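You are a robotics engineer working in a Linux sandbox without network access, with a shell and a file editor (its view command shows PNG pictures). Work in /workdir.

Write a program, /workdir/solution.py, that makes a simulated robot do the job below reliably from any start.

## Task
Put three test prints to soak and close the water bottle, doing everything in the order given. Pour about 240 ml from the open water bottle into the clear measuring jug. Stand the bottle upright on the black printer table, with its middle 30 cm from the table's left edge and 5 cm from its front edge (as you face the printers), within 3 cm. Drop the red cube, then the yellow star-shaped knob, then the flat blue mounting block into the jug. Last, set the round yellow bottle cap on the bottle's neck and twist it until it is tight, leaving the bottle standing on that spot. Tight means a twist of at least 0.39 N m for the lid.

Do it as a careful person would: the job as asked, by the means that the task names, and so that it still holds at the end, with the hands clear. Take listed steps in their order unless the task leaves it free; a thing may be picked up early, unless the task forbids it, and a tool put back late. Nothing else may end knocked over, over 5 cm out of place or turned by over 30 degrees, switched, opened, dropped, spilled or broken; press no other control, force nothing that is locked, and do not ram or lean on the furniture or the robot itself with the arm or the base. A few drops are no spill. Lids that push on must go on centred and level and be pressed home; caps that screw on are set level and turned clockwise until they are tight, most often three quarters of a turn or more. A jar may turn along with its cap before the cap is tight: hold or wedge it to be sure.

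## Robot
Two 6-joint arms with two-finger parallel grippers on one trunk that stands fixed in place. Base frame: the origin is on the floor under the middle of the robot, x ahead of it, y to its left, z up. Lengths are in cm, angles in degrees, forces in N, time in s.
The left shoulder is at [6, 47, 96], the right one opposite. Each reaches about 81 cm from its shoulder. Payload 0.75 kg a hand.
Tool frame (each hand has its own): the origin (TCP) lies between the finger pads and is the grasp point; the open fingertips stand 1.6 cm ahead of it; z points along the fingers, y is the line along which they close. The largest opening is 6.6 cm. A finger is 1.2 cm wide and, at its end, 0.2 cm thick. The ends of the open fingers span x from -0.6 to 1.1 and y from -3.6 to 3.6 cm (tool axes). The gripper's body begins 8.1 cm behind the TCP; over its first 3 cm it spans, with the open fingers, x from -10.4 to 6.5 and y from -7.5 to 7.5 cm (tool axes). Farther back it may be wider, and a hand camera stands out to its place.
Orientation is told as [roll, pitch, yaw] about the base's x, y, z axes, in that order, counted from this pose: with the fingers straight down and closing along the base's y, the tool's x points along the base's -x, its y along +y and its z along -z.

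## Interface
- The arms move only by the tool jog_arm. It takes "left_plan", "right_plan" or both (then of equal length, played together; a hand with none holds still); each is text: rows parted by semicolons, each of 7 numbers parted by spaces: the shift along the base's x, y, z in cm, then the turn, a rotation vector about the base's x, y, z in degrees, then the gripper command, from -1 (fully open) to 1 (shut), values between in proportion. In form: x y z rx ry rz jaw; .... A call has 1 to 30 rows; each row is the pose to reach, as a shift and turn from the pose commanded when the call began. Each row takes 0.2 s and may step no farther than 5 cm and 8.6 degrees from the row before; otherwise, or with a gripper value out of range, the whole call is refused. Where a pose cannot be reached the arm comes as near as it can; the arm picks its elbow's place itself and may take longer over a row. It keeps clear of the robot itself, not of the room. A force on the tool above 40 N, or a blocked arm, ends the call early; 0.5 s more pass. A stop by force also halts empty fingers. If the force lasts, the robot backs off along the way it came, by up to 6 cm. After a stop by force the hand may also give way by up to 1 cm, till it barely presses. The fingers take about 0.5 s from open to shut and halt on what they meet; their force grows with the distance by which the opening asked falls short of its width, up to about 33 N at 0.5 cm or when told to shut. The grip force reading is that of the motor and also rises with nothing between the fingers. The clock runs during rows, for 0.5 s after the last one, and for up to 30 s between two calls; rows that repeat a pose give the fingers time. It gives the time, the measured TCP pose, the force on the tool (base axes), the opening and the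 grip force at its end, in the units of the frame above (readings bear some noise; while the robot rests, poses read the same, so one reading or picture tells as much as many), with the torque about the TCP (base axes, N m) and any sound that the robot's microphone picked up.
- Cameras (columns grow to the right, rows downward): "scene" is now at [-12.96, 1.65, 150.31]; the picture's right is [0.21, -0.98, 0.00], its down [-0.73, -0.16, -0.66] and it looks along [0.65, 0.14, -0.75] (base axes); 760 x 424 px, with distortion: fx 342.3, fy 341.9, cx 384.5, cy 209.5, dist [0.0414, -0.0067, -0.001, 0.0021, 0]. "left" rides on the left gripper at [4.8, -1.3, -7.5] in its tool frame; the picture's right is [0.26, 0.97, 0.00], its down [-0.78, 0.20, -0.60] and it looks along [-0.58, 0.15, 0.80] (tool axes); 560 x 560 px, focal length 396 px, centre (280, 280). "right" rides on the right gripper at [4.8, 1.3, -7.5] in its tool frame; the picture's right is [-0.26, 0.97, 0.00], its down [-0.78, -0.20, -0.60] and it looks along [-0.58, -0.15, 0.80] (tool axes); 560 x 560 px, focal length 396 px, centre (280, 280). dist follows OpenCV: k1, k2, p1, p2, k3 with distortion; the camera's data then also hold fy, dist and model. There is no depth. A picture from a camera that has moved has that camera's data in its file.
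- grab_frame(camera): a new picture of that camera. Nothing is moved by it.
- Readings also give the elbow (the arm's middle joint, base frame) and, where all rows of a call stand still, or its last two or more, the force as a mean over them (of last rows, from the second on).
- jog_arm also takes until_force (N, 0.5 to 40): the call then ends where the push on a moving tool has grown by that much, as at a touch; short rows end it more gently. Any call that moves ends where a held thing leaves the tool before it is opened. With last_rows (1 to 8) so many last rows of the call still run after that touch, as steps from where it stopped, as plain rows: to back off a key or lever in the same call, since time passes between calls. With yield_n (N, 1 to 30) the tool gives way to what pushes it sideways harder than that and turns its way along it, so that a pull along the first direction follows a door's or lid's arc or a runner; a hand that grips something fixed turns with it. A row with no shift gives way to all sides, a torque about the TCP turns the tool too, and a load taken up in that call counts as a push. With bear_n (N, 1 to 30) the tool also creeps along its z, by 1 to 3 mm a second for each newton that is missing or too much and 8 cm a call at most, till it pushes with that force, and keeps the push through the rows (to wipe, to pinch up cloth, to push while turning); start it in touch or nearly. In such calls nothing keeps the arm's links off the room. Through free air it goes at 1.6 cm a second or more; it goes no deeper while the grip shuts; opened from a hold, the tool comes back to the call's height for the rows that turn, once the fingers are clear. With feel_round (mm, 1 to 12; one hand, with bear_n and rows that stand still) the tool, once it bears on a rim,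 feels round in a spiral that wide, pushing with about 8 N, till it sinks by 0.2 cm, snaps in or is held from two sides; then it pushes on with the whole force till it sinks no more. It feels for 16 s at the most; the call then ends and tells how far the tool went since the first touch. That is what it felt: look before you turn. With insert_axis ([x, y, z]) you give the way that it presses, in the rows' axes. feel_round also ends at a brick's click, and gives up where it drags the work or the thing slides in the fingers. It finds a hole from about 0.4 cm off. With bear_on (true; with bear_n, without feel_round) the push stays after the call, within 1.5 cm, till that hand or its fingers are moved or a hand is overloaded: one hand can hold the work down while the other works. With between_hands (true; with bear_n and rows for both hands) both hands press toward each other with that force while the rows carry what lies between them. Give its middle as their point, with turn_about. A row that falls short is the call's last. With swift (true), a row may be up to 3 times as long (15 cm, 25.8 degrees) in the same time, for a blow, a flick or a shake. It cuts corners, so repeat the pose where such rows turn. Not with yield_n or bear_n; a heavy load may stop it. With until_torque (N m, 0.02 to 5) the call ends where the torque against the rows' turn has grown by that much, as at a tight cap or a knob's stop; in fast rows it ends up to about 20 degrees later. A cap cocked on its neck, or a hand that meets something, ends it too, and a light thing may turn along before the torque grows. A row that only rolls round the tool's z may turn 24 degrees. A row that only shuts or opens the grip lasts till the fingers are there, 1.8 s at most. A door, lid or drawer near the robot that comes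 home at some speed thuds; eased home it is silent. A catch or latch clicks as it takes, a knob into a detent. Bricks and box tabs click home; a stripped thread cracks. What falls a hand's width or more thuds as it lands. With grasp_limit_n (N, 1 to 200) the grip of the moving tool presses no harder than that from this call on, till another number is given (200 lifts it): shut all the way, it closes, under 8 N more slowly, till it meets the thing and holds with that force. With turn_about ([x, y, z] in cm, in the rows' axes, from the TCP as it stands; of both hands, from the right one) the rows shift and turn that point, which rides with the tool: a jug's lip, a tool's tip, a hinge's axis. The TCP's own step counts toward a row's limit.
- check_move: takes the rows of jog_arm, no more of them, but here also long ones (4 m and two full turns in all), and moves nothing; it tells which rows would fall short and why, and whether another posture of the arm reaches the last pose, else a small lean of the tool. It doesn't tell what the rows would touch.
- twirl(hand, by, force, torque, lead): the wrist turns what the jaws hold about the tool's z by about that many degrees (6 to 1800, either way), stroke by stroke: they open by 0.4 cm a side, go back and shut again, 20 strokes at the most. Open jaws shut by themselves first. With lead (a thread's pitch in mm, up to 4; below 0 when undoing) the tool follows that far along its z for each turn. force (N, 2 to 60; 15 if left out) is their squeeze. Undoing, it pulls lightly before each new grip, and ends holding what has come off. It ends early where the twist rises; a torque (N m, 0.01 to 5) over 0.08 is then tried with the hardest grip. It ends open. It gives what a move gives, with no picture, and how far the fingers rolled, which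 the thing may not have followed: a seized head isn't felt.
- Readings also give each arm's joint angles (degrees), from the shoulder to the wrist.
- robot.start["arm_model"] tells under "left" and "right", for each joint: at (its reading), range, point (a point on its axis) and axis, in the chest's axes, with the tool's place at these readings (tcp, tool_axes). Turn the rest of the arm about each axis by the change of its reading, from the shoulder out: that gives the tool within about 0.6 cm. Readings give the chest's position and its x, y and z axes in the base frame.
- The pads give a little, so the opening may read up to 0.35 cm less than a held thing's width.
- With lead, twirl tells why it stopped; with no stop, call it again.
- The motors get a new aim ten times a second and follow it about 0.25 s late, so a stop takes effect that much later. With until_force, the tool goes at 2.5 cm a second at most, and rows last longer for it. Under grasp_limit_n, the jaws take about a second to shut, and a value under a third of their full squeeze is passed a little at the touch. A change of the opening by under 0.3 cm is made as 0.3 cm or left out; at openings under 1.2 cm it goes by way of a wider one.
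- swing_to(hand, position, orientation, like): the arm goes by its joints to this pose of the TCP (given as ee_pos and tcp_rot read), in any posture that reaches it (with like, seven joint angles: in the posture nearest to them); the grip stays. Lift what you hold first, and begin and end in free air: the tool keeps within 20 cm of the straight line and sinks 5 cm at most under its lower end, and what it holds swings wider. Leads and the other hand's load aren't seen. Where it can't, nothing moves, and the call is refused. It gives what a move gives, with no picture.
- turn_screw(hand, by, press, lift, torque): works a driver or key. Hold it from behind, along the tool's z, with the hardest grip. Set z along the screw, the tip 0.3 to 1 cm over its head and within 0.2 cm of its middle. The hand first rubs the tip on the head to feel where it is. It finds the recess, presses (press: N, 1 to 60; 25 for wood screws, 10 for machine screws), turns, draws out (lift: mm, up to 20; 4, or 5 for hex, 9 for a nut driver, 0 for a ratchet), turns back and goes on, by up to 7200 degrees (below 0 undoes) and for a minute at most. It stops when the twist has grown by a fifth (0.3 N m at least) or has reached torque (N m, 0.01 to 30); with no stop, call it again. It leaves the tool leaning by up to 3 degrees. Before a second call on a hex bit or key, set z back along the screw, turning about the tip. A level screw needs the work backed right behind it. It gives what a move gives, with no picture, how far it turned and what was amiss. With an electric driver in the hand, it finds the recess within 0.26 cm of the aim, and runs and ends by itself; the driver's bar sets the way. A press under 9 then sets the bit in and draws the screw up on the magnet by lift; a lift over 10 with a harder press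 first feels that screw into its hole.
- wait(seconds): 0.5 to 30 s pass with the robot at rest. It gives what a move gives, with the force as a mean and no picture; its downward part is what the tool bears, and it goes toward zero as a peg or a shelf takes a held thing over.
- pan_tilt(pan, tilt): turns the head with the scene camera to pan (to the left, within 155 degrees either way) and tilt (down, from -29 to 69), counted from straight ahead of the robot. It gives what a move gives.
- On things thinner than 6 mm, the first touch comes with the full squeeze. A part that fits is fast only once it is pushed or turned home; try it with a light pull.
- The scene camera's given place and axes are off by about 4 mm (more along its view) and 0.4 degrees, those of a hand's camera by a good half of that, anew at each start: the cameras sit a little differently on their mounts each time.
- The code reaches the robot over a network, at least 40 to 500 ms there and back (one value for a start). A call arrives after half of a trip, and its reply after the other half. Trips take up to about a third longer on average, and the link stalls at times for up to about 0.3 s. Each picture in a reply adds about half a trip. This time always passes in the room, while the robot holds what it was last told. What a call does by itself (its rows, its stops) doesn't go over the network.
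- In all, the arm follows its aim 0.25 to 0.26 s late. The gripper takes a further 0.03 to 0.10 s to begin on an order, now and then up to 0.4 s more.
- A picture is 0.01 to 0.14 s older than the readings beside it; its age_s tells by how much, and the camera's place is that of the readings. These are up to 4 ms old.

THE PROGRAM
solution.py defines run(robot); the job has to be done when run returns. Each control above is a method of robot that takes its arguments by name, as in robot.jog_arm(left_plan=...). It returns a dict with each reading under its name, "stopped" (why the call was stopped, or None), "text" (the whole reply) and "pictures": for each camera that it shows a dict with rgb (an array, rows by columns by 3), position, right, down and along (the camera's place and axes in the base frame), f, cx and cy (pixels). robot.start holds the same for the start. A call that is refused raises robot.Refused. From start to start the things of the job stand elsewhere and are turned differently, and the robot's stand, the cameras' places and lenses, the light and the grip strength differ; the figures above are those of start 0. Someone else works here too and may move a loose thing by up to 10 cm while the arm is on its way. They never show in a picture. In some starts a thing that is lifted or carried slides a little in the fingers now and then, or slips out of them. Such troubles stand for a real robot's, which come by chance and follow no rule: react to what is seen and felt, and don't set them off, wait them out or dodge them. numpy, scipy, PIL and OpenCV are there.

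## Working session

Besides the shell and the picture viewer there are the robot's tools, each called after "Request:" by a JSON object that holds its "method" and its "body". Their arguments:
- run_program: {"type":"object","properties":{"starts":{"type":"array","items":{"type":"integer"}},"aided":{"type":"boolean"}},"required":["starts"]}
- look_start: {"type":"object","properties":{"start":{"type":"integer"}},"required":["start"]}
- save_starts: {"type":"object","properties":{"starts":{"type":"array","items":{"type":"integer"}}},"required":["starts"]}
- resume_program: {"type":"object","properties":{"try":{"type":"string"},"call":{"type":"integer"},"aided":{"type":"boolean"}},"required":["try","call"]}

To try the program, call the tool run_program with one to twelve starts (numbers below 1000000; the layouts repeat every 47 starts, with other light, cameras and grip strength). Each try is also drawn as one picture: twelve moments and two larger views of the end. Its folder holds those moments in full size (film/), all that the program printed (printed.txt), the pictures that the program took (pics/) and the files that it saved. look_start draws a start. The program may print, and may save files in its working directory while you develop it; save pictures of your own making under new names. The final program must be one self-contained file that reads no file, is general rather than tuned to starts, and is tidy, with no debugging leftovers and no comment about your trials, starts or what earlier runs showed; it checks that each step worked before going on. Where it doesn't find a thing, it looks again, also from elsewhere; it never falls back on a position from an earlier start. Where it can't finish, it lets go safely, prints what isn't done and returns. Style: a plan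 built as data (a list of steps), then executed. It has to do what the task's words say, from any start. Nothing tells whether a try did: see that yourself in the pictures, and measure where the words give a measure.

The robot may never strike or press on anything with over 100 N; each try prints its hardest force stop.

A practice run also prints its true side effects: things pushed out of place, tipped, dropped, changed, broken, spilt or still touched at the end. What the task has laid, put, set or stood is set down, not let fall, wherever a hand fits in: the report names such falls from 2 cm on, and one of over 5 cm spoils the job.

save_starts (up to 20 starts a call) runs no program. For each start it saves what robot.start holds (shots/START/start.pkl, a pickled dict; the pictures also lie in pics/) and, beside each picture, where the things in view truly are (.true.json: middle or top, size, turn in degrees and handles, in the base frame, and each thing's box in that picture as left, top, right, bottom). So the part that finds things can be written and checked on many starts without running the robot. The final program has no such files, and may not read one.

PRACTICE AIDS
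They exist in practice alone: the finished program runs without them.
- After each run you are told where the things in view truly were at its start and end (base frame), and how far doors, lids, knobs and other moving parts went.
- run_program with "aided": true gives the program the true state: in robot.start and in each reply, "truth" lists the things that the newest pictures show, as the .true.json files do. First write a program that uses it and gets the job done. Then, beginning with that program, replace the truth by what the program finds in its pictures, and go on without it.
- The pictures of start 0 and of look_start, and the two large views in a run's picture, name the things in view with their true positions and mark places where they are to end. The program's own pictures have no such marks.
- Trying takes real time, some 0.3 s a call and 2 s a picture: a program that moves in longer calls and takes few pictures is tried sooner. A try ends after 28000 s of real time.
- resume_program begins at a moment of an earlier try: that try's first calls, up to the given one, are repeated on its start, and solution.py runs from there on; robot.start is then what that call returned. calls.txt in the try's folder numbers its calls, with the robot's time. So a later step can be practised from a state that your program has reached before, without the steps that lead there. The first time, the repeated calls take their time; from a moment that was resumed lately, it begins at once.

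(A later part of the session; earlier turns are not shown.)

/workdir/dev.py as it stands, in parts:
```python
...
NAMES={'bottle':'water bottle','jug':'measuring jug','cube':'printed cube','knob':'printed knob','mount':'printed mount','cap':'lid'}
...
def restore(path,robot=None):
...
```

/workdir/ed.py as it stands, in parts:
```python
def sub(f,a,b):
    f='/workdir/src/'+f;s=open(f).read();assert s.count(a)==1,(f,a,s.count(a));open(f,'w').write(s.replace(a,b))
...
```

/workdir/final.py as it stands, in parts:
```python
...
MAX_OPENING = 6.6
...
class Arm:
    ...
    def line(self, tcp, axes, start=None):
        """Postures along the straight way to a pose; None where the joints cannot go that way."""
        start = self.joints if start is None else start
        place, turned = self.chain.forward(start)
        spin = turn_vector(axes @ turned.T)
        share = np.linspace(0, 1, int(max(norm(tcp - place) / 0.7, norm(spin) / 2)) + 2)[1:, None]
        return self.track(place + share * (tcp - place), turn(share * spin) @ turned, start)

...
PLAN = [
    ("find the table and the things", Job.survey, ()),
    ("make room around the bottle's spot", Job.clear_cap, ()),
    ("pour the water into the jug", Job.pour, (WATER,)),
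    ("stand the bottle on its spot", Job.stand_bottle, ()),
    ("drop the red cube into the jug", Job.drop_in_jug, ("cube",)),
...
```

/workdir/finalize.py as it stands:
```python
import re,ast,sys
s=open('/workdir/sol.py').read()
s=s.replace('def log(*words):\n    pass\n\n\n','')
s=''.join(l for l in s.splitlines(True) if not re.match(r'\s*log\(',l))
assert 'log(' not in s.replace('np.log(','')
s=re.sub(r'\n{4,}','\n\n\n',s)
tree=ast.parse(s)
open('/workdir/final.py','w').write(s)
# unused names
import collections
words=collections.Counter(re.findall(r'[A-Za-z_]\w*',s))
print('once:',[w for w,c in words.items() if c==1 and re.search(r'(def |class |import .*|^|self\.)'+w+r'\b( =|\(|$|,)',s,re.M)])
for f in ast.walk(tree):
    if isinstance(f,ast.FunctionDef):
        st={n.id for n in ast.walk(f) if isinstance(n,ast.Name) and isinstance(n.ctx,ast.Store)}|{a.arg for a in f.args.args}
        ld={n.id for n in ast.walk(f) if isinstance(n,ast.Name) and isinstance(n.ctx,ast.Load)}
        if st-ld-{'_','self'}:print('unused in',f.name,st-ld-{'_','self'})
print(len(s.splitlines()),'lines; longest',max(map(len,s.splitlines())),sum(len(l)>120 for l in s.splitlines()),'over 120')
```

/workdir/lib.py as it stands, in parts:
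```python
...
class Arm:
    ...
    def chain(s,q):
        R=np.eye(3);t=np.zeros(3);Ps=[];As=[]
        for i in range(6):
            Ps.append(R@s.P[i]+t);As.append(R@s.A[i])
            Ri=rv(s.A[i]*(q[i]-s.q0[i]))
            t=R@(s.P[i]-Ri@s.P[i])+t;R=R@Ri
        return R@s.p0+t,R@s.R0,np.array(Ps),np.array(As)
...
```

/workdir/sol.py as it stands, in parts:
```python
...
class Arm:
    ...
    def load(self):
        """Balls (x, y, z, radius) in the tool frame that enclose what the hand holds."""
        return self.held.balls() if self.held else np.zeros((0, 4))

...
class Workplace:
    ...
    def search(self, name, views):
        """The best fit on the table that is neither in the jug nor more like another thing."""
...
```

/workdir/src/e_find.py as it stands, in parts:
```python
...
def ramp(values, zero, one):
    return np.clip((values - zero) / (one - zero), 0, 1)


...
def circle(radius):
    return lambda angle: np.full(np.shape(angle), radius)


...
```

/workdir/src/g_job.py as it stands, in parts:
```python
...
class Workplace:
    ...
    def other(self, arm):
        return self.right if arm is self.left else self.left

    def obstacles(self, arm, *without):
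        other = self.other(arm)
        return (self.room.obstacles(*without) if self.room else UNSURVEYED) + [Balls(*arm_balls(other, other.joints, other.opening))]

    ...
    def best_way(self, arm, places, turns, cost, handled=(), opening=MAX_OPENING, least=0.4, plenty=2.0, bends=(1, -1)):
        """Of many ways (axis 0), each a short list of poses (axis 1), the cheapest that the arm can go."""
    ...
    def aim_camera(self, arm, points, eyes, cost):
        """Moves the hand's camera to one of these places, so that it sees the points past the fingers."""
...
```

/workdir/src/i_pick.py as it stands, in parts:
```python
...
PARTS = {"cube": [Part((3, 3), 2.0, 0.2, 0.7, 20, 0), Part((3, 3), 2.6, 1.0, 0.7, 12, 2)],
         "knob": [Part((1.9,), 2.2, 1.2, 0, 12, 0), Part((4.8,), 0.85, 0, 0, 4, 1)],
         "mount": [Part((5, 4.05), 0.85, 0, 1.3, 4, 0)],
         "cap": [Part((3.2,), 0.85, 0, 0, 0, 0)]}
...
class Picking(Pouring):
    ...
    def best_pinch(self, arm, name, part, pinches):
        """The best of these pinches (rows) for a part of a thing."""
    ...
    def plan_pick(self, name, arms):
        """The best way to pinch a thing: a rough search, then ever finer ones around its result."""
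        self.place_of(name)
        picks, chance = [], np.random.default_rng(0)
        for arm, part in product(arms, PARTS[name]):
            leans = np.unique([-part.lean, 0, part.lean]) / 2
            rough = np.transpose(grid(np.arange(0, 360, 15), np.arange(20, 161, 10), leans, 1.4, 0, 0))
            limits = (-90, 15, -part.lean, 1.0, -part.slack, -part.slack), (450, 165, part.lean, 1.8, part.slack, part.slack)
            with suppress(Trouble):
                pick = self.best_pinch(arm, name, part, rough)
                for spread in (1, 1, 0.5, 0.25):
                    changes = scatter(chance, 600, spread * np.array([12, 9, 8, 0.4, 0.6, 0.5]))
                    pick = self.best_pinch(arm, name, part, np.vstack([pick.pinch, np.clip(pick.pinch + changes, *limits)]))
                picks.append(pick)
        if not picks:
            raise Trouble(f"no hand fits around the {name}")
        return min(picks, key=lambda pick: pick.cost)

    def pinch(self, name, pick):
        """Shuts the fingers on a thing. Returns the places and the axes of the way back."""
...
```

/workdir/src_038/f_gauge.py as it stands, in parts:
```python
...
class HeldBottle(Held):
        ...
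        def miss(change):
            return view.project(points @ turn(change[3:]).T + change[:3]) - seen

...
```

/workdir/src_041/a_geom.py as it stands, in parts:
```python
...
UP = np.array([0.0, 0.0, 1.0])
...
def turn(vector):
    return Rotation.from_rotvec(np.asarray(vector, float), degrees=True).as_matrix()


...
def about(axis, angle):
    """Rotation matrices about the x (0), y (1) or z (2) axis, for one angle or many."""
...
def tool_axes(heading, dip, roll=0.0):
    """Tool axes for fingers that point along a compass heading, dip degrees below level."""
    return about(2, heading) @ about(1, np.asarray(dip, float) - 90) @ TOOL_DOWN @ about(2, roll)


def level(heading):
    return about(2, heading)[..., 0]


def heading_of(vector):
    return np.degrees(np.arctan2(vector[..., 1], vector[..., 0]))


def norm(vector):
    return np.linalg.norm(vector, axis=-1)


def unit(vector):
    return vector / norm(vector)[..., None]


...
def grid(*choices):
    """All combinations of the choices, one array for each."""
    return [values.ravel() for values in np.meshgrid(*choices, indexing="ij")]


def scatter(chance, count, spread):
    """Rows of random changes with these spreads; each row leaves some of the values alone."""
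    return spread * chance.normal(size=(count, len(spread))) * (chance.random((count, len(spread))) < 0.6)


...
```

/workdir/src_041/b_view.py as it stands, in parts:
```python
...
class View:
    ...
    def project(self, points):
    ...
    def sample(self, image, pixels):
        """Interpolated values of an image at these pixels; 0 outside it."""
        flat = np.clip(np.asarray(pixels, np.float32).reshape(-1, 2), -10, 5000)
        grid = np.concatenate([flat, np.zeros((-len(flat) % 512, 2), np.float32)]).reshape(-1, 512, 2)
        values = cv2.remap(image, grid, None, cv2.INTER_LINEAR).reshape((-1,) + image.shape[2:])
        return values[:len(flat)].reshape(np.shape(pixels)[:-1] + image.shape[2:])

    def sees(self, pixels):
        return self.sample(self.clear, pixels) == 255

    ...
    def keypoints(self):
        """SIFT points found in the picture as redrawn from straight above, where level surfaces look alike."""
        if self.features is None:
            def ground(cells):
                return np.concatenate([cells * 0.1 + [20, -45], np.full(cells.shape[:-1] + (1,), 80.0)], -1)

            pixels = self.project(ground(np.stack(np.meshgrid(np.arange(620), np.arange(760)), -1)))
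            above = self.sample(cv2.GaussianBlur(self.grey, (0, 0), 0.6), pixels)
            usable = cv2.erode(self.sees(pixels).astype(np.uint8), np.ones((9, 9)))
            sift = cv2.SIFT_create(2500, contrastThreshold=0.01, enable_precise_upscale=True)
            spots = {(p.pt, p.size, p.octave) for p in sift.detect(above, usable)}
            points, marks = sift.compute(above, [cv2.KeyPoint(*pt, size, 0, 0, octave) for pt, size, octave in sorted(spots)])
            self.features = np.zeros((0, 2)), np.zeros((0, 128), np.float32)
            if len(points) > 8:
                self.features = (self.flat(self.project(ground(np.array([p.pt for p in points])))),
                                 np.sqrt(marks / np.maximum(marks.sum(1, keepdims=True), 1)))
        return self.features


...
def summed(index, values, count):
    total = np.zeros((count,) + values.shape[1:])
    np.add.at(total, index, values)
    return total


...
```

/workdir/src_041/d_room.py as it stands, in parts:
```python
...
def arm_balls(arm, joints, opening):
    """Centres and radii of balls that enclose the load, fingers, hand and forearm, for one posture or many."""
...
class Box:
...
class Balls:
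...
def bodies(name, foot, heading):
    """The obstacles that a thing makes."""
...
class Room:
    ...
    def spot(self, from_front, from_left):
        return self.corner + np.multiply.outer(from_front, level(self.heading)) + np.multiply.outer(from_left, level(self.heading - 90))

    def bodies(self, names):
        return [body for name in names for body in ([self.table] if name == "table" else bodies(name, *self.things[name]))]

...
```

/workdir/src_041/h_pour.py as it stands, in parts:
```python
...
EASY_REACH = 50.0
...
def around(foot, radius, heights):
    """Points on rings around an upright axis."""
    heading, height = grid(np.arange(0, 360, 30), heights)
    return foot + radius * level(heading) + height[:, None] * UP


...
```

```bash
cd /workdir; cat > e43.py <<'E'
from dev import *
import sys,glob
for run in sys.argv[1:]:
    V=pickle.load(open(f'runs/{run}/V.pkl','rb'))
    J=restore(sorted(glob.glob(f'runs/{run}/state*.pkl'),key=lambda f:int(f.split('state')[-1][:-4]))[0][5:])
    ns=sorted({int(l.split()[0]) for l in open(f'runs/{run}/o.txt') if ' found jug' in l})[1:]
    for n in ns:
        tour=[v for v in V if n-62<=v.n<=n and v.name!='scene' and v.place[2]>100][-16:]
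        for v in tour:v.maps={}
        out=[]
        for name in ('knob','cap'):
            f=J.search(name,tour);t=tour[-1].true.get(NAMES[name])
            out.append(f"{name} q {f.quality:.2f} at {f.foot[:2]} true {t['centre']} {t['tilt']}")
        print(run,n,len(tour),*out)
E
python3 e43.py 041_start3 041_start12 041_start20
```

```text
041_start3 261 16 knob q 0.50 at [ 56.83 -16.57] true [56.7, -16.8, 77.3] 0 cap q 0.78 at [ 47.82 -29.51] true [47.6, -29.7, 76.6] 0
041_start3 325 16 knob q 0.46 at [ 56.9 -16.5] true [56.7, -16.8, 77.3] 0 cap q 0.79 at [ 47.83 -29.48] true [47.6, -29.7, 76.6] 0
041_start3 390 16 knob q 0.52 at [ 56.84 -16.53] true [56.7, -16.8, 77.3] 0 cap q 0.80 at [ 47.82 -29.5 ] true [47.6, -29.7, 76.6] 0
041_start3 454 16 knob q 0.47 at [ 56.82 -16.51] true [56.7, -16.8, 77.3] 0 cap q 0.73 at [ 47.8  -29.49] true [47.6, -29.7, 76.6] 0
041_start3 561 16 knob q 0.55 at [ 56.82 -16.5 ] true [56.7, -16.8, 77.3] 0 cap q 0.28 at [ 55.37 -29.83] true [34.7, 5.8, 78.0] 90
041_start3 621 16 knob q 0.49 at [ 56.88 -16.47] true [56.7, -16.8, 77.3] 0 cap q 0.24 at [ 55.23 -29.78] true [34.7, 5.8, 78.0] 90
041_start3 682 16 knob q 0.51 at [ 56.85 -16.58] true [56.7, -16.8, 77.3] 0 cap q 0.22 at [ 55.52 -30.04] true [34.7, 5.8, 78.0] 90
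041_start3 744 16 knob q 0.54 at [ 56.82 -16.56] true [56.7, -16.8, 77.3] 0 cap q 0.29 at [ 55.24 -29.78] true [34.7, 5.8, 78.0] 90
041_start3 804 16 knob q 0.47 at [ 56.84 -16.53] true [56.7, -16.8, 77.3] 0 cap q 0.28 at [ 55.25 -29.8 ] true [34.7, 5.8, 78.0] 90
041_start12 103 14 knob q 0.25 at [43.67 -5.72] true [44.0, -6.0, 77.3] 0 cap q 0.13 at [51.67 20.18] true [33.3, 1.7, 84.8] 2
041_start12 210 16 knob q 0.66 at [43.61 -5.75] true [44.0, -6.0, 77.3] 0 cap q 0.40 at [ 49.03 -18.56] true [49.1, -17.7, 77.6] 90
041_start12 386 9 knob q 0.00 at [0. 0.] true [39.7, 17.8, 79.1] 180 cap q 0.78 at [ 49.05 -18.83] true [49.1, -17.7, 77.6] 90
041_start12 481 16 knob q 0.00 at [0. 0.] true [40.2, 16.6, 79.5] 171 cap q 0.40 at [ 54.63 -21.31] true [49.1, -17.7, 77.6] 90
041_start12 541 16 knob q 0.13 at [40.64 23.63] true [40.2, 16.6, 79.5] 171 cap q 0.44 at [ 54.75 -21.56] true [49.1, -17.7, 77.6] 90
041_start12 601 16 knob q 0.15 at [40.29 23.03] true [40.2, 16.6, 79.5] 171 cap q 0.44 at [ 49.51 -17.  ] true [49.1, -17.7, 77.6] 90
041_start12 722 16 knob q 0.14 at [49.79 21.07] true [40.2, 16.6, 79.5] 171 cap q 0.68 at [37.84  2.61] true [38.3, 2.4, 76.6] 0
041_start20 223 16 knob q 0.72 at [47.78 -4.86] true [48.0, -4.7, 77.3] 0 cap q 0.84 at [ 53.8  -20.06] true [54.1, -20.0, 76.6] 0
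041_start20 271 13 knob q 0.58 at [47.76 -4.88] true [48.0, -4.7, 77.3] 0 cap q 0.90 at [ 53.84 -20.05] true [54.1, -20.0, 76.6] 0
```

```bash
cd /workdir; python3 finalize.py; grep -n '.\{121,\}' src/*.py | grep -v ':\s*log('
```

```text
once: ['run']
1790 lines; longest 136 27 over 120
src/b_view.py:56:            cv2.circle(self.clear, np.clip(pixel, -3e4, 3e4).astype(int).tolist(), int(1.15 * size * self.focal[0]), 0, -1)
src/b_view.py:69:            points, marks = sift.compute(above, [cv2.KeyPoint(*pt, size, 0, 0, octave) for pt, size, octave in sorted(spots)])
src/b_view.py:175:        point_pull = summed(pt, weight * by_point.mT @ miss[..., None], pts).ravel() + np.outer(level_weight * lift, UP).ravel()
src/d_room.py:117:                Box((5.5, -0.9, 3), (10.3, 0.9, 13.6), foot, heading), Box((-7.2, -1.5, 11.5), (-5.6, 1.5, 14.6), foot, heading)]
src/d_room.py:146:        return self.corner + np.multiply.outer(from_front, level(self.heading)) + np.multiply.outer(from_left, level(self.heading - 90))
src/d_room.py:149:        return [body for name in names for body in ([self.table] if name == "table" else bodies(name, *self.things[name]))]
src/e_find.py:20:            found = np.maximum(ramp(green, 4.8, 5.3), ramp(green - np.maximum(red, blue), 0.15, 0.4) * ramp(green, 4.0, 4.5))
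src/e_find.py:85:        cells = np.stack(np.meshgrid(*(np.arange(a, b, 0.25) for a, b in zip(*region)), [height], indexing="ij"), -1)[:, :, 0]
src/f_gauge.py:20:    change = np.maximum(after - ndimage.maximum_filter(before, (9, 3, 1)), ndimage.minimum_filter(before, (9, 3, 1)) - after)
src/f_gauge.py:85:                trials = np.vstack([self.slide, best, chance.choice(best, 1200) + scatter(chance, 1200, spread * self.SLIDE)])
src/f_gauge.py:86:                seen = view.sample(image, view.project(self.label[marked] @ turn(trials[:, 3:]).mT + trials[:, None, :3]))
src/g_job.py:12:UNSURVEYED = [Box((20, -100, 0), (200, 100, 99)), Box((62, -100, 0), (200, 100, 200)), Box((-50, -100, 0), (20, 100, 90))]
src/g_job.py:31:        return (self.room.obstacles(*without) if self.room else UNSURVEYED) + [Balls(*arm_balls(other, other.joints, other.opening))]
src/g_job.py:46:        ways = [arm.line(tcp + distance * unit(share * UP - (1 - share) * axes[:, 2]), axes) for share in (0.1, 0.3, 0.5, 0.7, 1)]
src/g_job.py:66:            total = np.where(room > least, cost[batch] + 10 * np.maximum(plenty - room, 0) + 30 * np.maximum(0.4 - room, 0), np.inf)
src/g_job.py:78:        turns = tool_axes(heading_of(sight), -np.degrees(np.arcsin(sight[:, 2])), roll) @ about(0, raised) @ arm.mount[1].T
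src/g_job.py:159:            if (elsewhere or fits) and not any(norm(foot - place) < 0.7 and kind >= elsewhere for place, kind in self.doubts):
src/h_pour.py:102:        self.aim_camera(self.left, around(foot, 5.5, [0, 2, 4, 6, 14.5]), eyes, np.abs(heading - 125) / 15 + height + distance / 3)
src/h_pour.py:163:        cost = np.abs(heading - 20) / 15 + 6 * out + 9 * np.maximum(norm((feet - arm.chain.shoulder)[:, :2]) - EASY_REACH, 0)
src/h_pour.py:166:        way = self.best_way(arm, places, np.repeat(turns[:, None], 3, 1), cost, ["table"], plenty=1.2, bends=(arm.bent,))
src/i_pick.py:49:        openings = np.minimum(opening, MAX_OPENING)[:, None] - np.outer(pinch.play / 2 + 2 * np.abs(pinch.along), [0, 0, 0, 1])
src/i_pick.py:60:            limits = (-90, 15, -part.lean, 1.0, -part.slack, -part.slack), (450, 165, part.lean, 1.8, part.slack, part.slack)
src/i_pick.py:65:                    pick = self.best_pinch(arm, name, part, np.vstack([pick.pinch, np.clip(pick.pinch + changes, *limits)]))
src/i_pick.py:109:        """Sets a held thing down on the nearest free part of the table, if it can be, well away from the bottle's spot."""
src/i_pick.py:154:        heading, dip, height, aside = grid(np.arange(0, 360, 15), np.arange(10, 171, 10), np.arange(10, 19.1, 1.5), [-1.5, 0, 1.5])
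src/i_pick.py:159:        way = self.best_way(arm, places, np.repeat(axes[:, None], 3, 1), height + np.abs(aside), opening=arm.opening + 1,
src/j_cap.py:23:        return self.best_pinch(self.right, "cap", PARTS["cap"][0], np.transpose(grid(np.arange(0, 360, 10), 90, 0, 1.8, 0, 0)))
```

```bash
cd /workdir; python3 - <<'E'
from ed import *
sub('b_view.py','''            cv2.circle(self.clear, np.clip(pixel, -3e4, 3e4).astype(int).tolist(), int(1.15 * size * self.focal[0]), 0, -1)
''','''            middle = np.clip(pixel, -3e4, 3e4).astype(int).tolist()
            cv2.circle(self.clear, middle, int(1.15 * size * self.focal[0]), 0, -1)
''')
sub('b_view.py','''            spots = {(p.pt, p.size, p.octave) for p in sift.detect(above, usable)}
            points, marks = sift.compute(above, [cv2.KeyPoint(*pt, size, 0, 0, octave) for pt, size, octave in sorted(spots)])
''','''            spots = sorted({(p.pt, p.size, p.octave) for p in sift.detect(above, usable)})
            points, marks = sift.compute(above, [cv2.KeyPoint(*pt, size, 0, 0, octave) for pt, size, octave in spots])
''')
sub('b_view.py','''        point_pull = summed(pt, weight * by_point.mT @ miss[..., None], pts).ravel() + np.outer(level_weight * lift, UP).ravel()
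''','''        point_pull = summed(pt, weight * by_point.mT @ miss[..., None], pts).ravel()
        point_pull[2::3] += level_weight * lift
''')
sub('d_room.py','''                Box((5.5, -0.9, 3), (10.3, 0.9, 13.6), foot, heading), Box((-7.2, -1.5, 11.5), (-5.6, 1.5, 14.6), foot, heading)]
''','''                Box((5.5, -0.9, 3), (10.3, 0.9, 13.6), foot, heading),      # handle
                Box((-7.2, -1.5, 11.5), (-5.6, 1.5, 14.6), foot, heading)]  # spout
''')
sub('d_room.py','''        return self.corner + np.multiply.outer(from_front, level(self.heading)) + np.multiply.outer(from_left, level(self.heading - 90))
''','''        return (self.corner + np.multiply.outer(from_front, level(self.heading))
                + np.multiply.outer(from_left, level(self.heading - 90)))
''')
sub('d_room.py','''        return [body for name in names for body in ([self.table] if name == "table" else bodies(name, *self.things[name]))]
''','''        return [body for name in names
                for body in ([self.table] if name == "table" else bodies(name, *self.things[name]))]
''')
sub('e_find.py','''            found = np.maximum(ramp(green, 4.8, 5.3), ramp(green - np.maximum(red, blue), 0.15, 0.4) * ramp(green, 4.0, 4.5))
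''','''            print_on_it = ramp(green - np.maximum(red, blue), 0.15, 0.4) * ramp(green, 4.0, 4.5)
            found = np.maximum(ramp(green, 4.8, 5.3), print_on_it)
'''.replace('print_on_it','green_ink'))
sub('e_find.py','''        cells = np.stack(np.meshgrid(*(np.arange(a, b, 0.25) for a, b in zip(*region)), [height], indexing="ij"), -1)[:, :, 0]
''','''        xs, ys = (np.arange(low, high, 0.25) for low, high in zip(*region))
        cells = np.stack(np.meshgrid(xs, ys, [height], indexing="ij"), -1)[:, :, 0]
''')
sub('f_gauge.py','''    change = np.maximum(after - ndimage.maximum_filter(before, (9, 3, 1)), ndimage.minimum_filter(before, (9, 3, 1)) - after)
    change = ramp(change.max(-1), 0.02, 0.08)[:, view.sees(view.project(wall)).all(0)]
''','''    lightest, darkest = ndimage.maximum_filter(before, (9, 3, 1)), ndimage.minimum_filter(before, (9, 3, 1))
    change = np.maximum(after - lightest, darkest - after)
    change = ramp(change.max(-1), 0.02, 0.08)[:, view.sees(view.project(wall)).all(0)]
''')
sub('f_gauge.py','''                trials = np.vstack([self.slide, best, chance.choice(best, 1200) + scatter(chance, 1200, spread * self.SLIDE)])
                seen = view.sample(image, view.project(self.label[marked] @ turn(trials[:, 3:]).mT + trials[:, None, :3]))
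                likeness = unit(seen + 1e-6) @ unit(pattern[marked])
''','''                fresh = chance.choice(best, 1200) + scatter(chance, 1200, spread * self.SLIDE)
                trials = np.vstack([self.slide, best, fresh])
                moved = self.label[marked] @ turn(trials[:, 3:]).mT + trials[:, None, :3]
                likeness = unit(view.sample(image, view.project(moved)) + 1e-6) @ unit(pattern[marked])
''')
sub('g_job.py','''UNSURVEYED = [Box((20, -100, 0), (200, 100, 99)), Box((62, -100, 0), (200, 100, 200)), Box((-50, -100, 0), (20, 100, 90))]
''','''# What the hands keep out of until the room is known.
UNSURVEYED = [Box((20, -100, 0), (200, 100, 99)), Box((62, -100, 0), (200, 100, 200)),
              Box((-50, -100, 0), (20, 100, 90))]
''')
sub('g_job.py','''        return (self.room.obstacles(*without) if self.room else UNSURVEYED) + [Balls(*arm_balls(other, other.joints, other.opening))]
''','''        standing = self.room.obstacles(*without) if self.room else UNSURVEYED
        return standing + [Balls(*arm_balls(other, other.joints, other.opening))]
''')
sub('g_job.py','''        ways = [arm.line(tcp + distance * unit(share * UP - (1 - share) * axes[:, 2]), axes) for share in (0.1, 0.3, 0.5, 0.7, 1)]
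''','''        ways = [arm.line(tcp + distance * unit(share * UP - (1 - share) * axes[:, 2]), axes)
                for share in (0.1, 0.3, 0.5, 0.7, 1)]
''')
sub('g_job.py','''            total = np.where(room > least, cost[batch] + 10 * np.maximum(plenty - room, 0) + 30 * np.maximum(0.4 - room, 0), np.inf)
''','''            cramped = 10 * np.maximum(plenty - room, 0) + 30 * np.maximum(0.4 - room, 0)
            total = np.where(room > least, cost[batch] + cramped, np.inf)
''')
sub('g_job.py','''        turns = tool_axes(heading_of(sight), -np.degrees(np.arcsin(sight[:, 2])), roll) @ about(0, raised) @ arm.mount[1].T
''','''        dip = -np.degrees(np.arcsin(sight[:, 2]))
        turns = tool_axes(heading_of(sight), dip, roll) @ about(0, raised) @ arm.mount[1].T
''')
sub('g_job.py','''            if (elsewhere or fits) and not any(norm(foot - place) < 0.7 and kind >= elsewhere for place, kind in self.doubts):
''','''            doubted = any(norm(foot - place) < 0.7 and kind >= elsewhere for place, kind in self.doubts)
            if (elsewhere or fits) and not doubted:
''')
sub('h_pour.py','''        self.aim_camera(self.left, around(foot, 5.5, [0, 2, 4, 6, 14.5]), eyes, np.abs(heading - 125) / 15 + height + distance / 3)
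''','''        cost = np.abs(heading - 125) / 15 + height + distance / 3
        self.aim_camera(self.left, around(foot, 5.5, [0, 2, 4, 6, 14.5]), eyes, cost)
''')
sub('h_pour.py','''        cost = np.abs(heading - 20) / 15 + 6 * out + 9 * np.maximum(norm((feet - arm.chain.shoulder)[:, :2]) - EASY_REACH, 0)
''','''        too_far = np.maximum(norm((feet - arm.chain.shoulder)[:, :2]) - EASY_REACH, 0)
        cost = np.abs(heading - 20) / 15 + 6 * out + 9 * too_far
''')
sub('h_pour.py','''        way = self.best_way(arm, places, np.repeat(turns[:, None], 3, 1), cost, ["table"], plenty=1.2, bends=(arm.bent,))
''','''        way = self.best_way(arm, places, np.repeat(turns[:, None], 3, 1), cost, ["table"],
                            plenty=1.2, bends=(arm.bent,))
''')
sub('i_pick.py','''        openings = np.minimum(opening, MAX_OPENING)[:, None] - np.outer(pinch.play / 2 + 2 * np.abs(pinch.along), [0, 0, 0, 1])
''','''        shut_by = np.outer(pinch.play / 2 + 2 * np.abs(pinch.along), [0, 0, 0, 1])
        openings = np.minimum(opening, MAX_OPENING)[:, None] - shut_by
''')
sub('i_pick.py','''            limits = (-90, 15, -part.lean, 1.0, -part.slack, -part.slack), (450, 165, part.lean, 1.8, part.slack, part.slack)
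''','''            low = -90, 15, -part.lean, 1.0, -part.slack, -part.slack
            high = 450, 165, part.lean, 1.8, part.slack, part.slack
''')
sub('i_pick.py','''                    changes = scatter(chance, 600, spread * np.array([12, 9, 8, 0.4, 0.6, 0.5]))
                    pick = self.best_pinch(arm, name, part, np.vstack([pick.pinch, np.clip(pick.pinch + changes, *limits)]))
''','''                    near = pick.pinch + scatter(chance, 600, spread * np.array([12, 9, 8, 0.4, 0.6, 0.5]))
                    pick = self.best_pinch(arm, name, part, np.vstack([pick.pinch, np.clip(near, low, high)]))
''')
sub('i_pick.py','''"""Sets a held thing down on the nearest free part of the table, if it can be, well away from the bottle's spot."""''','''"""Sets a held thing down on a free part of the table, if possible well away from the bottle's spot."""''')
sub('i_pick.py','''        heading, dip, height, aside = grid(np.arange(0, 360, 15), np.arange(10, 171, 10), np.arange(10, 19.1, 1.5), [-1.5, 0, 1.5])
''','''        heading, dip, height, aside = grid(np.arange(0, 360, 15), np.arange(10, 171, 10),
                                           np.arange(10, 19.1, 1.5), [-1.5, 0, 1.5])
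''')
sub('i_pick.py','''        way = self.best_way(arm, places, np.repeat(axes[:, None], 3, 1), height + np.abs(aside), opening=arm.opening + 1,
                            least=0.6, plenty=1.2, bends=(arm.bent,))
''','''        way = self.best_way(arm, places, np.repeat(axes[:, None], 3, 1), height + np.abs(aside),
                            opening=arm.opening + 1, least=0.6, plenty=1.2, bends=(arm.bent,))
''')
sub('j_cap.py','''        return self.best_pinch(self.right, "cap", PARTS["cap"][0], np.transpose(grid(np.arange(0, 360, 10), 90, 0, 1.8, 0, 0)))
''','''        pinches = np.transpose(grid(np.arange(0, 360, 10), 90, 0, 1.8, 0, 0))
        return self.best_pinch(self.right, "cap", PARTS["cap"][0], pinches)
''')
s=open('src/a_geom.py').read()
if not s.startswith('"""'):
    open('src/a_geom.py','w').write('''"""Pours water into the jug, stands the bottle on its spot, drops three prints into the jug and caps the bottle.

The hand cameras first survey the table, which also calibrates the arms. PLAN, at the end, lists the steps.
"""
'''+s)
E
sh build.sh; python3 finalize.py; cp final.py solution.py; python3 -c "import solution"; OMP_NUM_THREADS=1 python3 mock.py 'range(0,47,4)'
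```

```text
once: ['run']
1817 lines; longest 120 0 over 120
```

Request:
{"method": "run_program", "body": {"starts": [101,102,108,109,110,112], "aided": false}}

```text
start 101: the program ran to its end; ended at 680 s after 413 calls; force stops 2, the hardest at 40 N; side effects: none; picture: runs/042_start101/film.png
truly, at the start (base frame, cm): water bottle middle [40.0, -7.0, 86.6], turned -90.0 degrees; measuring jug middle [37.3, 10.0, 83.2], turned 15.0 degrees; printer table top [40.0, -2.0, 76.0], turned -90.0 degrees; printed cube middle [34.0, -3.1, 77.5], turned 2.0 degrees; printed knob middle [44.0, -16.0, 77.3], turned -90.0 degrees; printed mount middle [44.0, -23.0, 77.0], turned -90.0 degrees; printed bracket middle [35.1, -23.8, 77.0], turned 2.0 degrees; blue mount brass insert middle [44.0, -23.0, 78.3], slid to -0.0 (shut 0.0, open 0.6); lid middle [33.0, -9.0, 76.6], turned -90.0 degrees; printed fan cover middle [39.3, -31.3, 77.3], turned -85.0 degrees; belt tension knob middle [48.7, -4.0, 81.6], turned to 150.0 degrees (shut 0.0, open 180.0); filament scrap middle [47.7, -24.1, 76.2], turned -70.0 degrees; small printer print key middle [57.5, -24.7, 79.6], slid to -0.0 (shut 0.0, open 0.2); data cable middle [51.8, -2.8, 78.5]; small printer heat key middle [57.4, -26.8, 79.6], slid to -0.0 (shut 0.0, open 0.2); small printer park key middle [57.3, -28.9, 79.6], slid to -0.0 (shut 0.0, open 0.2)
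truly, at the end (base frame, cm): water bottle middle [34.8, -16.7, 86.6], turned -97.0 degrees; measuring jug middle [37.3, 10.0, 83.2], turned 15.0 degrees; printer table top [40.0, -2.0, 76.0], turned -90.0 degrees; printed cube middle [36.6, 6.8, 80.2], turned 39.0 degrees; printed knob middle [33.1, 9.3, 80.6], turned 35.0 degrees; printed mount middle [37.1, 11.4, 79.2], turned -33.0 degrees; lid middle [34.8, -16.7, 97.0], turned 137.0 degrees; large printer print key middle [32.9, -51.0, 81.1], slid to -0.0 (shut 0.0, open 0.2); large printer heat key middle [32.9, -53.3, 81.1], slid to -0.0 (shut 0.0, open 0.2); large printer park key middle [32.9, -55.5, 81.1], slid to -0.0 (shut 0.0, open 0.2); printed fan cover middle [39.3, -31.3, 77.3], turned -85.0 degrees; printed bracket middle [35.1, -23.8, 77.0], turned 2.0 degrees
truly, parts that move: blue mount brass insert slides from 0 (shut) to 6 (open) mm: -0 at the start, -0 to -0 on the way, 0 at the end; belt tension knob turns from 0 (shut) to 180 (open) degrees: 150 at the start, 150 to 150 on the way, 150 at the end; small printer print key slides from 0 (shut) to 2 (open) mm: -0 at the start, -0 to -0 on the way, -0 at the end; small printer heat key slides from 0 (shut) to 2 (open) mm: -0 at the start, -0 to -0 on the way, -0 at the end; small printer park key slides from 0 (shut) to 2 (open) mm: -0 at the start, -0 to -0 on the way, -0 at the end; large printer print key slides from 0 (shut) to 2 (open) mm: -0 at the start, -0 to -0 on the way, -0 at the end; near spool dryer lid turns from 0 (shut) to 98 (open) degrees: -0 at the start, -0 to -0 on the way, -0 at the end; camera light button slides from 0 (shut) to 2 (open) mm: -0 at the start, -0 to -0 on the way, -0 at the end
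trouble: the right arm stopped: stopped in row 3 (right hand): the force on the tool passed its limit at 40 N (the readings are from after the stop); the commanded pose is now the measured one
trouble: the right arm stopped: stopped in row 3 (right hand): the force on the tool passed its limit at 40 N (the readings are from after the stop); the commanded pose is now the measured one
all steps are done

start 102: the program ran to its end; ended at 527 s after 287 calls; force stops 0; side effects: none; picture: runs/042_start102/film.png
truly, at the start (base frame, cm): water bottle middle [42.7, -2.2, 86.6], turned 126.0 degrees; measuring jug middle [37.5, 13.1, 83.2], turned -138.0 degrees; printer table top [40.0, 3.0, 76.0], turned -90.0 degrees; printed cube middle [33.5, 2.4, 77.5], turned -64.0 degrees; printed knob middle [43.1, -10.4, 77.3], turned -178.0 degrees; printed mount middle [44.0, -16.7, 77.0], turned 99.0 degrees; printed bracket middle [35.1, -18.8, 77.0], turned 2.0 degrees; blue mount brass insert middle [44.0, -16.7, 78.3], slid to -0.0 (shut 0.0, open 0.6); printed fan cover middle [39.3, -26.3, 77.3], turned -85.0 degrees; lid middle [33.0, -4.0, 76.6], turned -90.0 degrees; belt tension knob middle [48.7, 1.0, 81.6], turned to 150.0 degrees (shut 0.0, open 180.0); filament scrap middle [47.7, -19.1, 76.2], turned -70.0 degrees; data cable middle [51.8, 2.2, 78.5]; large printer print key middle [32.9, -46.0, 81.1], slid to -0.0 (shut 0.0, open 0.2); small printer print key middle [57.5, -19.7, 79.6], slid to -0.0 (shut 0.0, open 0.2); small printer heat key middle [57.4, -21.8, 79.6], slid to -0.0 (shut 0.0, open 0.2)
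truly, at the end (base frame, cm): water bottle middle [34.8, -11.0, 86.6], turned 126.0 degrees; measuring jug middle [38.5, 14.0, 83.2], turned -137.0 degrees; printer table top [40.0, 3.0, 76.0], turned -90.0 degrees; printed cube middle [41.2, 17.3, 80.3], turned -49.0 degrees; printed knob middle [40.9, 12.7, 80.6], turned 155.0 degrees; printed mount middle [37.4, 14.9, 79.2], turned 93.0 degrees; lid middle [34.8, -11.0, 97.0], turned -177.0 degrees; large printer print key middle [32.9, -46.0, 81.1], slid to -0.0 (shut 0.0, open 0.2); large printer heat key middle [32.9, -48.3, 81.1], slid to -0.0 (shut 0.0, open 0.2); large printer park key middle [32.9, -50.5, 81.1], slid to -0.0 (shut 0.0, open 0.2); printed fan cover middle [39.3, -26.3, 77.3], turned -85.0 degrees; printed bracket middle [35.1, -18.8, 77.0], turned 2.0 degrees
truly, parts that move: blue mount brass insert slides from 0 (shut) to 6 (open) mm: -0 at the start, -0 to -0 on the way, 0 at the end; belt tension knob turns from 0 (shut) to 180 (open) degrees: 150 at the start, 150 to 150 on the way, 150 at the end; large printer print key slides from 0 (shut) to 2 (open) mm: -0 at the start, -0 to -0 on the way, -0 at the end; small printer print key slides from 0 (shut) to 2 (open) mm: -0 at the start, -0 to -0 on the way, -0 at the end; small printer heat key slides from 0 (shut) to 2 (open) mm: -0 at the start, -0 to -0 on the way, -0 at the end; small printer park key slides from 0 (shut) to 2 (open) mm: -0 at the start, -0 to -0 on the way, -0 at the end; camera light button slides from 0 (shut) to 2 (open) mm: -0 at the start, -0 to -0 on the way, -0 at the end; small printer bed slides from 0 (shut) to 190 (open) mm: 0 at the start, 0 to 0 on the way, 0 at the end
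all steps are done

start 108: the program ran to its end; ended at 573 s after 330 calls; force stops 0; side effects: none; picture: runs/042_start108/film.png
truly, at the start (base frame, cm): water bottle middle [42.3, 0.2, 86.6], turned 51.0 degrees; measuring jug middle [37.6, 12.9, 83.2], turned 138.0 degrees; printer table top [40.0, 3.0, 76.0], turned -90.0 degrees; printed cube middle [33.9, 2.3, 77.5], turned -173.0 degrees; printed knob middle [45.8, -10.7, 77.3], turned 80.0 degrees; printed mount middle [44.0, -18.0, 77.0], turned -90.0 degrees; printed bracket middle [35.1, -18.8, 77.0], turned 2.0 degrees; lid middle [33.0, -4.0, 76.6], turned -90.0 degrees; blue mount brass insert middle [44.0, -18.0, 78.3], slid to -0.0 (shut 0.0, open 0.6); printed fan cover middle [39.3, -26.3, 77.3], turned -85.0 degrees; data cable middle [51.8, 2.2, 78.5]; filament scrap middle [47.7, -19.1, 76.2], turned -70.0 degrees; filament scrap middle [52.8, -2.0, 76.3], turned -20.0 degrees; small printer print key middle [57.5, -19.7, 79.6], slid to -0.0 (shut 0.0, open 0.2); large printer print key middle [32.9, -46.0, 81.1], slid to -0.0 (shut 0.0, open 0.2)
truly, at the end (base frame, cm): water bottle middle [34.9, -11.5, 86.6], turned 32.0 degrees; measuring jug middle [37.6, 13.0, 83.2], turned 138.0 degrees; printer table top [40.0, 3.0, 76.0], turned -90.0 degrees; printed cube middle [41.4, 11.2, 80.2], turned 87.0 degrees; printed knob middle [37.4, 9.6, 80.5], turned 149.0 degrees; lid middle [34.9, -11.5, 97.0], turned 138.0 degrees; large printer print key middle [32.9, -46.0, 81.1], slid to -0.0 (shut 0.0, open 0.2); large printer heat key middle [32.9, -48.3, 81.1], slid to -0.0 (shut 0.0, open 0.2); large printer park key middle [32.9, -50.5, 81.1],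 slid to -0.0 (shut 0.0, open 0.2); printed fan cover middle [39.3, -26.3, 77.3], turned -85.0 degrees; printed bracket middle [35.1, -18.8, 77.0], turned 2.0 degrees
truly, parts that move: blue mount brass insert slides from 0 (shut) to 6 (open) mm: -0 at the start, -0 to -0 on the way, 0 at the end; small printer print key slides from 0 (shut) to 2 (open) mm: -0 at the start, -0 to -0 on the way, -0 at the end; large printer print key slides from 0 (shut) to 2 (open) mm: -0 at the start, -0 to -0 on the way, -0 at the end; belt tension knob turns from 0 (shut) to 180 (open) degrees: 150 at the start, 150 to 150 on the way, 150 at the end; camera light button slides from 0 (shut) to 2 (open) mm: -0 at the start, -0 to -0 on the way, -0 at the end; small printer park key slides from 0 (shut) to 2 (open) mm: -0 at the start, -0 to -0 on the way, -0 at the end; small printer heat key slides from 0 (shut) to 2 (open) mm: -0 at the start, -0 to -0 on the way, -0 at the end; small printer bed slides from 0 (shut) to 190 (open) mm: 0 at the start, 0 to 0 on the way, 0 at the end
trouble: the jug is not seen where it was
all steps are done

start 109: the program ran to its end; ended at 526 s after 294 calls; force stops 0; side effects: none; picture: runs/042_start109/film.png
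truly, at the start (base frame, cm): water bottle middle [44.2, -1.3, 86.6], turned -12.0 degrees; measuring jug middle [35.9, 13.8, 83.2], turned -175.0 degrees; printer table top [40.0, 3.0, 76.0], turned -90.0 degrees; printed cube middle [33.2, 2.3, 77.5], turned 10.0 degrees; printed knob middle [44.0, -11.0, 77.3], turned -90.0 degrees; printed mount middle [44.0, -18.0, 77.0], turned -90.0 degrees; lid middle [33.0, -4.0, 76.6], turned -90.0 degrees; printed bracket middle [35.1, -18.8, 77.0], turned 2.0 degrees; belt tension knob middle [48.7, 1.0, 81.6], turned to 150.0 degrees (shut 0.0, open 180.0); blue mount brass insert middle [44.0, -18.0, 78.3], slid to -0.0 (shut 0.0, open 0.6); printed fan cover middle [39.3, -26.3, 77.3], turned -85.0 degrees; data cable middle [51.8, 2.2, 78.5]; filament scrap middle [47.7, -19.1, 76.2], turned -70.0 degrees
truly, at the end (base frame, cm): water bottle middle [35.0, -11.1, 86.6], turned -7.0 degrees; measuring jug middle [36.0, 13.8, 83.2], turned -175.0 degrees; printer table top [40.0, 3.0, 76.0], turned -90.0 degrees; printed cube middle [35.4, 12.5, 80.3], turned 63.0 degrees; printed knob middle [39.3, 12.2, 79.3], turned -54.0 degrees; printed mount middle [37.4, 15.7, 78.9], turned 69.0 degrees; lid middle [35.0, -11.1, 97.0], turned 161.0 degrees; large printer print key middle [32.9, -46.0, 81.1], slid to -0.0 (shut 0.0, open 0.2); large printer heat key middle [32.9, -48.3, 81.1], slid to -0.0 (shut 0.0, open 0.2); large printer park key middle [32.9, -50.5, 81.1], slid to -0.0 (shut 0.0, open 0.2); printed fan cover middle [39.3, -26.3, 77.3], turned -85.0 degrees; printed bracket middle [35.1, -18.8, 77.0], turned 2.0 degrees
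truly, parts that move: belt tension knob turns from 0 (shut) to 180 (open) degrees: 150 at the start, 150 to 150 on the way, 150 at the end; blue mount brass insert slides from 0 (shut) to 6 (open) mm: -0 at the start, -0 to -0 on the way, 0 at the end; large printer print key slides from 0 (shut) to 2 (open) mm: -0 at the start, -0 to -0 on the way, -0 at the end; camera light button slides from 0 (shut) to 2 (open) mm: -0 at the start, -0 to -0 on the way, -0 at the end; small printer park key slides from 0 (shut) to 2 (open) mm: -0 at the start, -0 to -0 on the way, -0 at the end; small printer heat key slides from 0 (shut) to 2 (open) mm: -0 at the start, -0 to -0 on the way, -0 at the end; small printer print key slides from 0 (shut) to 2 (open) mm: -0 at the start, -0 to -0 on the way, -0 at the end; small printer bed slides from 0 (shut) to 190 (open) mm: 0 at the start, 0 to 0 on the way, 0 at the end
all steps are done

start 110: the program ran to its end; ended at 557 s after 302 calls; force stops 0; side effects: none; picture: runs/042_start110/film.png
truly, at the start (base frame, cm): water bottle middle [40.0, -2.0, 86.6], turned -90.0 degrees; measuring jug middle [36.4, 13.3, 83.2], turned -158.0 degrees; printer table top [40.0, 3.0, 76.0], turned -90.0 degrees; printed cube middle [32.8, 2.1, 77.5], turned -176.0 degrees; printed knob middle [42.5, -9.2, 77.3], turned 91.0 degrees; printed mount middle [43.0, -16.0, 77.0], turned 81.0 degrees; lid middle [33.0, -4.0, 76.6], turned -90.0 degrees; printed bracket middle [35.1, -18.8, 77.0], turned 2.0 degrees; belt tension knob middle [48.7, 1.0, 81.6], turned to 150.0 degrees (shut 0.0, open 180.0); blue mount brass insert middle [43.0, -16.0, 78.3], slid to -0.0 (shut 0.0, open 0.6); printed fan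 cover middle [39.3, -26.3, 77.3], turned -85.0 degrees; data cable middle [51.8, 2.2, 78.5]; filament scrap middle [47.7, -19.1, 76.2], turned -70.0 degrees; filament scrap middle [52.8, -2.0, 76.3], turned -20.0 degrees
truly, at the end (base frame, cm): water bottle middle [35.2, -10.9, 86.6], turned -84.0 degrees; measuring jug middle [36.4, 13.3, 83.2], turned -158.0 degrees; printer table top [40.0, 3.0, 76.0], turned -90.0 degrees; printed cube middle [39.8, 16.2, 80.5], turned -30.0 degrees; printed knob middle [36.3, 11.2, 80.5], turned -177.0 degrees; printed mount middle [37.8, 13.8, 78.6], turned -29.0 degrees; lid middle [35.2, -10.9, 97.0], turned -179.0 degrees; large printer print key middle [32.9, -46.0, 81.1], slid to -0.0 (shut 0.0, open 0.2); large printer heat key middle [32.9, -48.3, 81.1], slid to -0.0 (shut 0.0, open 0.2); large printer park key middle [32.9, -50.5, 81.1], slid to -0.0 (shut 0.0, open 0.2); printed fan cover middle [39.3, -26.3, 77.3], turned -85.0 degrees; printed bracket middle [35.1, -18.8, 77.0], turned 2.0 degrees
truly, parts that move: belt tension knob turns from 0 (shut) to 180 (open) degrees: 150 at the start, 150 to 150 on the way, 150 at the end; blue mount brass insert slides from 0 (shut) to 6 (open) mm: -0 at the start, -0 to -0 on the way, 0 at the end; large printer print key slides from 0 (shut) to 2 (open) mm: -0 at the start, -0 to -0 on the way, -0 at the end; camera light button slides from 0 (shut) to 2 (open) mm: -0 at the start, -0 to -0 on the way, -0 at the end; small printer park key slides from 0 (shut) to 2 (open) mm: -0 at the start, -0 to -0 on the way, -0 at the end; small printer heat key slides from 0 (shut) to 2 (open) mm: -0 at the start, -0 to -0 on the way, -0 at the end; small printer print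 key slides from 0 (shut) to 2 (open) mm: -0 at the start, -0 to -0 on the way, -0 at the end; small printer head slides from -220 (shut) to 0 (open) mm: -0 at the start, -0 to -0 on the way, -0 at the end
all steps are done

start 112: the program ran to its end; ended at 545 s after 298 calls; force stops 0; side effects: none; picture: runs/042_start112/film.png
truly, at the start (base frame, cm): water bottle middle [43.6, 7.0, 86.6], turned -74.0 degrees; measuring jug middle [37.1, 17.1, 83.2], turned 55.0 degrees; printer table top [40.0, 8.0, 76.0], turned -90.0 degrees; printed cube middle [32.5, 7.6, 77.5], turned 53.0 degrees; printed knob middle [44.9, -6.0, 77.3], turned -26.0 degrees; printed mount middle [44.0, -13.0, 77.0], turned -90.0 degrees; printed bracket middle [35.1, -13.8, 77.0], turned 2.0 degrees; lid middle [33.0, 1.0, 76.6], turned -90.0 degrees; blue mount brass insert middle [44.0, -13.0, 78.3], slid to -0.0 (shut 0.0, open 0.6); printed fan cover middle [39.3, -21.3, 77.3], turned -85.0 degrees; filament scrap middle [47.7, -14.1, 76.2], turned -70.0 degrees; data cable middle [51.8, 7.2, 78.5]; large printer print key middle [32.9, -41.0, 81.1], slid to -0.0 (shut 0.0, open 0.2); motor cable middle [62.9, 20.1, 82.9]; small printer print key middle [57.5, -14.7, 79.6], slid to -0.0 (shut 0.0, open 0.2); small printer heat key middle [57.4, -16.8, 79.6], slid to -0.0 (shut 0.0, open 0.2)
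truly, at the end (base frame, cm): water bottle middle [34.9, -6.4, 86.6], turned -118.0 degrees; measuring jug middle [37.1, 17.1, 83.2], turned 55.0 degrees; printer table top [40.0, 8.0, 76.0], turned -90.0 degrees; printed cube middle [36.7, 18.7, 80.3], turned -46.0 degrees; printed knob middle [38.7, 15.3, 80.6], turned -78.0 degrees; printed mount middle [34.4, 14.6, 79.5], turned -105.0 degrees; large printer print key middle [32.9, -41.0, 81.1], slid to -0.0 (shut 0.0, open 0.2); large printer heat key middle [32.9, -43.3, 81.1], slid to -0.0 (shut 0.0, open 0.2); large printer park key middle [32.9, -45.5, 81.1], slid to -0.0 (shut 0.0, open 0.2); lid middle [34.9, -6.4, 97.0], turned -96.0 degrees; printed fan cover middle [39.3, -21.3, 77.3], turned -85.0 degrees
truly, parts that move: blue mount brass insert slides from 0 (shut) to 6 (open) mm: -0 at the start, -0 to -0 on the way, 0 at the end; large printer print key slides from 0 (shut) to 2 (open) mm: -0 at the start, -0 to -0 on the way, -0 at the end; small printer print key slides from 0 (shut) to 2 (open) mm: -0 at the start, -0 to -0 on the way, -0 at the end; small printer heat key slides from 0 (shut) to 2 (open) mm: -0 at the start, -0 to -0 on the way, -0 at the end; small printer park key slides from 0 (shut) to 2 (open) mm: -0 at the start, -0 to -0 on the way, -0 at the end; small printer head slides from -220 (shut) to 0 (open) mm: -0 at the start, -0 to -0 on the way, -0 at the end; belt tension knob turns from 0 (shut) to 180 (open) degrees: 150 at the start, 150 to 150 on the way, 150 at the end; camera light button slides from 0 (shut) to 2 (open) mm: -0 at the start, -0 to -0 on the way, -0 at the end
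all steps are done
```

```bash
cd /workdir; ls runs/042_start101 runs/042_start101/pics | head -30; head -c 1500 runs/042_start101/calls.txt; echo; grep -n -i "stop\|limit" runs/042_start101/calls.txt | grep -v grasp_limit | cut -c1-400
```

```text
runs/042_start101:
calls.txt
film
film.png
pics
printed.txt
solution.py

runs/042_start101/pics:
000_left.json
000_left.png
000_right.json
000_right.png
000_scene.json
000_scene.png
005_scene.json
005_scene.png
010_left.json
010_left.png
014_left.json
014_left.png
018_left.json
018_left.png
022_left.json
022_left.png
025_left.json
025_left.png
029_left.json
029_left.png
033_left.json
1 2.6 s jog_arm
2 4.6 s jog_arm
3 5.9 s pan_tilt
4 5.9 s grab_frame
5 7.4 s jog_arm
6 13.0 s jog_arm
7 14.1 s wait
8 14.1 s grab_frame
9 18.1 s jog_arm
10 19.1 s wait
11 19.2 s grab_frame
12 22.5 s jog_arm
13 23.5 s wait
14 23.6 s grab_frame
15 28.8 s jog_arm
16 29.9 s wait
17 30.1 s grab_frame
18 32.3 s jog_arm
19 33.4 s wait
20 33.5 s grab_frame
21 35.5 s jog_arm
22 36.6 s wait
23 36.6 s grab_frame
24 39.5 s jog_arm
25 40.5 s wait
26 40.6 s grab_frame
27 44.5 s jog_arm
28 45.5 s wait
29 45.6 s grab_frame
30 49.4 s jog_arm
31 50.8 s jog_arm
32 54.0 s jog_arm
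33 55.1 s wait
34 55.2 s grab_frame
35 61.0 s jog_arm
36 62.1 s wait
37 62.1 s grab_frame
38 66.2 s jog_arm
39 67.2 s wait
40 67.3 s grab_frame
41 73.0 s jog_arm
42 74.0 s wait
43 74.1 s grab_frame
44 78.7 s jog_arm
45 79.8 s wait
46 79.9 s grab_frame
47 83.5 s jog_arm
48 84.6 s wait
49 84.7 s grab_frame
50 87.5 s jog_arm
51 88.6 s wait
52 88.7 s grab_frame
53 91.1 s jog_arm
54 92.2 s wait
55 92.2 s grab_frame
56 95.5 s jog_arm
57 110.7 s jog_arm
58 114.7 s jog_arm
59 115.7 s wait
60 115.8 s grab_frame
61 117.9 s jog_arm
62 119.0 s wait
63 120.1 s jog_arm
64 121.3 s jog_arm
65 123.1 s jog_arm
66 124.2 s wait
67 125.8 s jog_arm
68 127.2 s jog_arm
69 129.3 s jog_arm
70 133.8 s jog_arm
71 136.0 s jog_arm
72 137.1 s wait
73 139.1 s jog_arm
74 140.1 s wait
75 142.6 s jog_arm
76 144.9 s jog_arm
77 145.0 s grab_frame
78 148.7 s jog_arm
79 150.4 s jog_arm
80 154.2 s jog_arm
81 155.2 s wait
82 155.3 s grab_frame
83 157.4 s jog_ar
```

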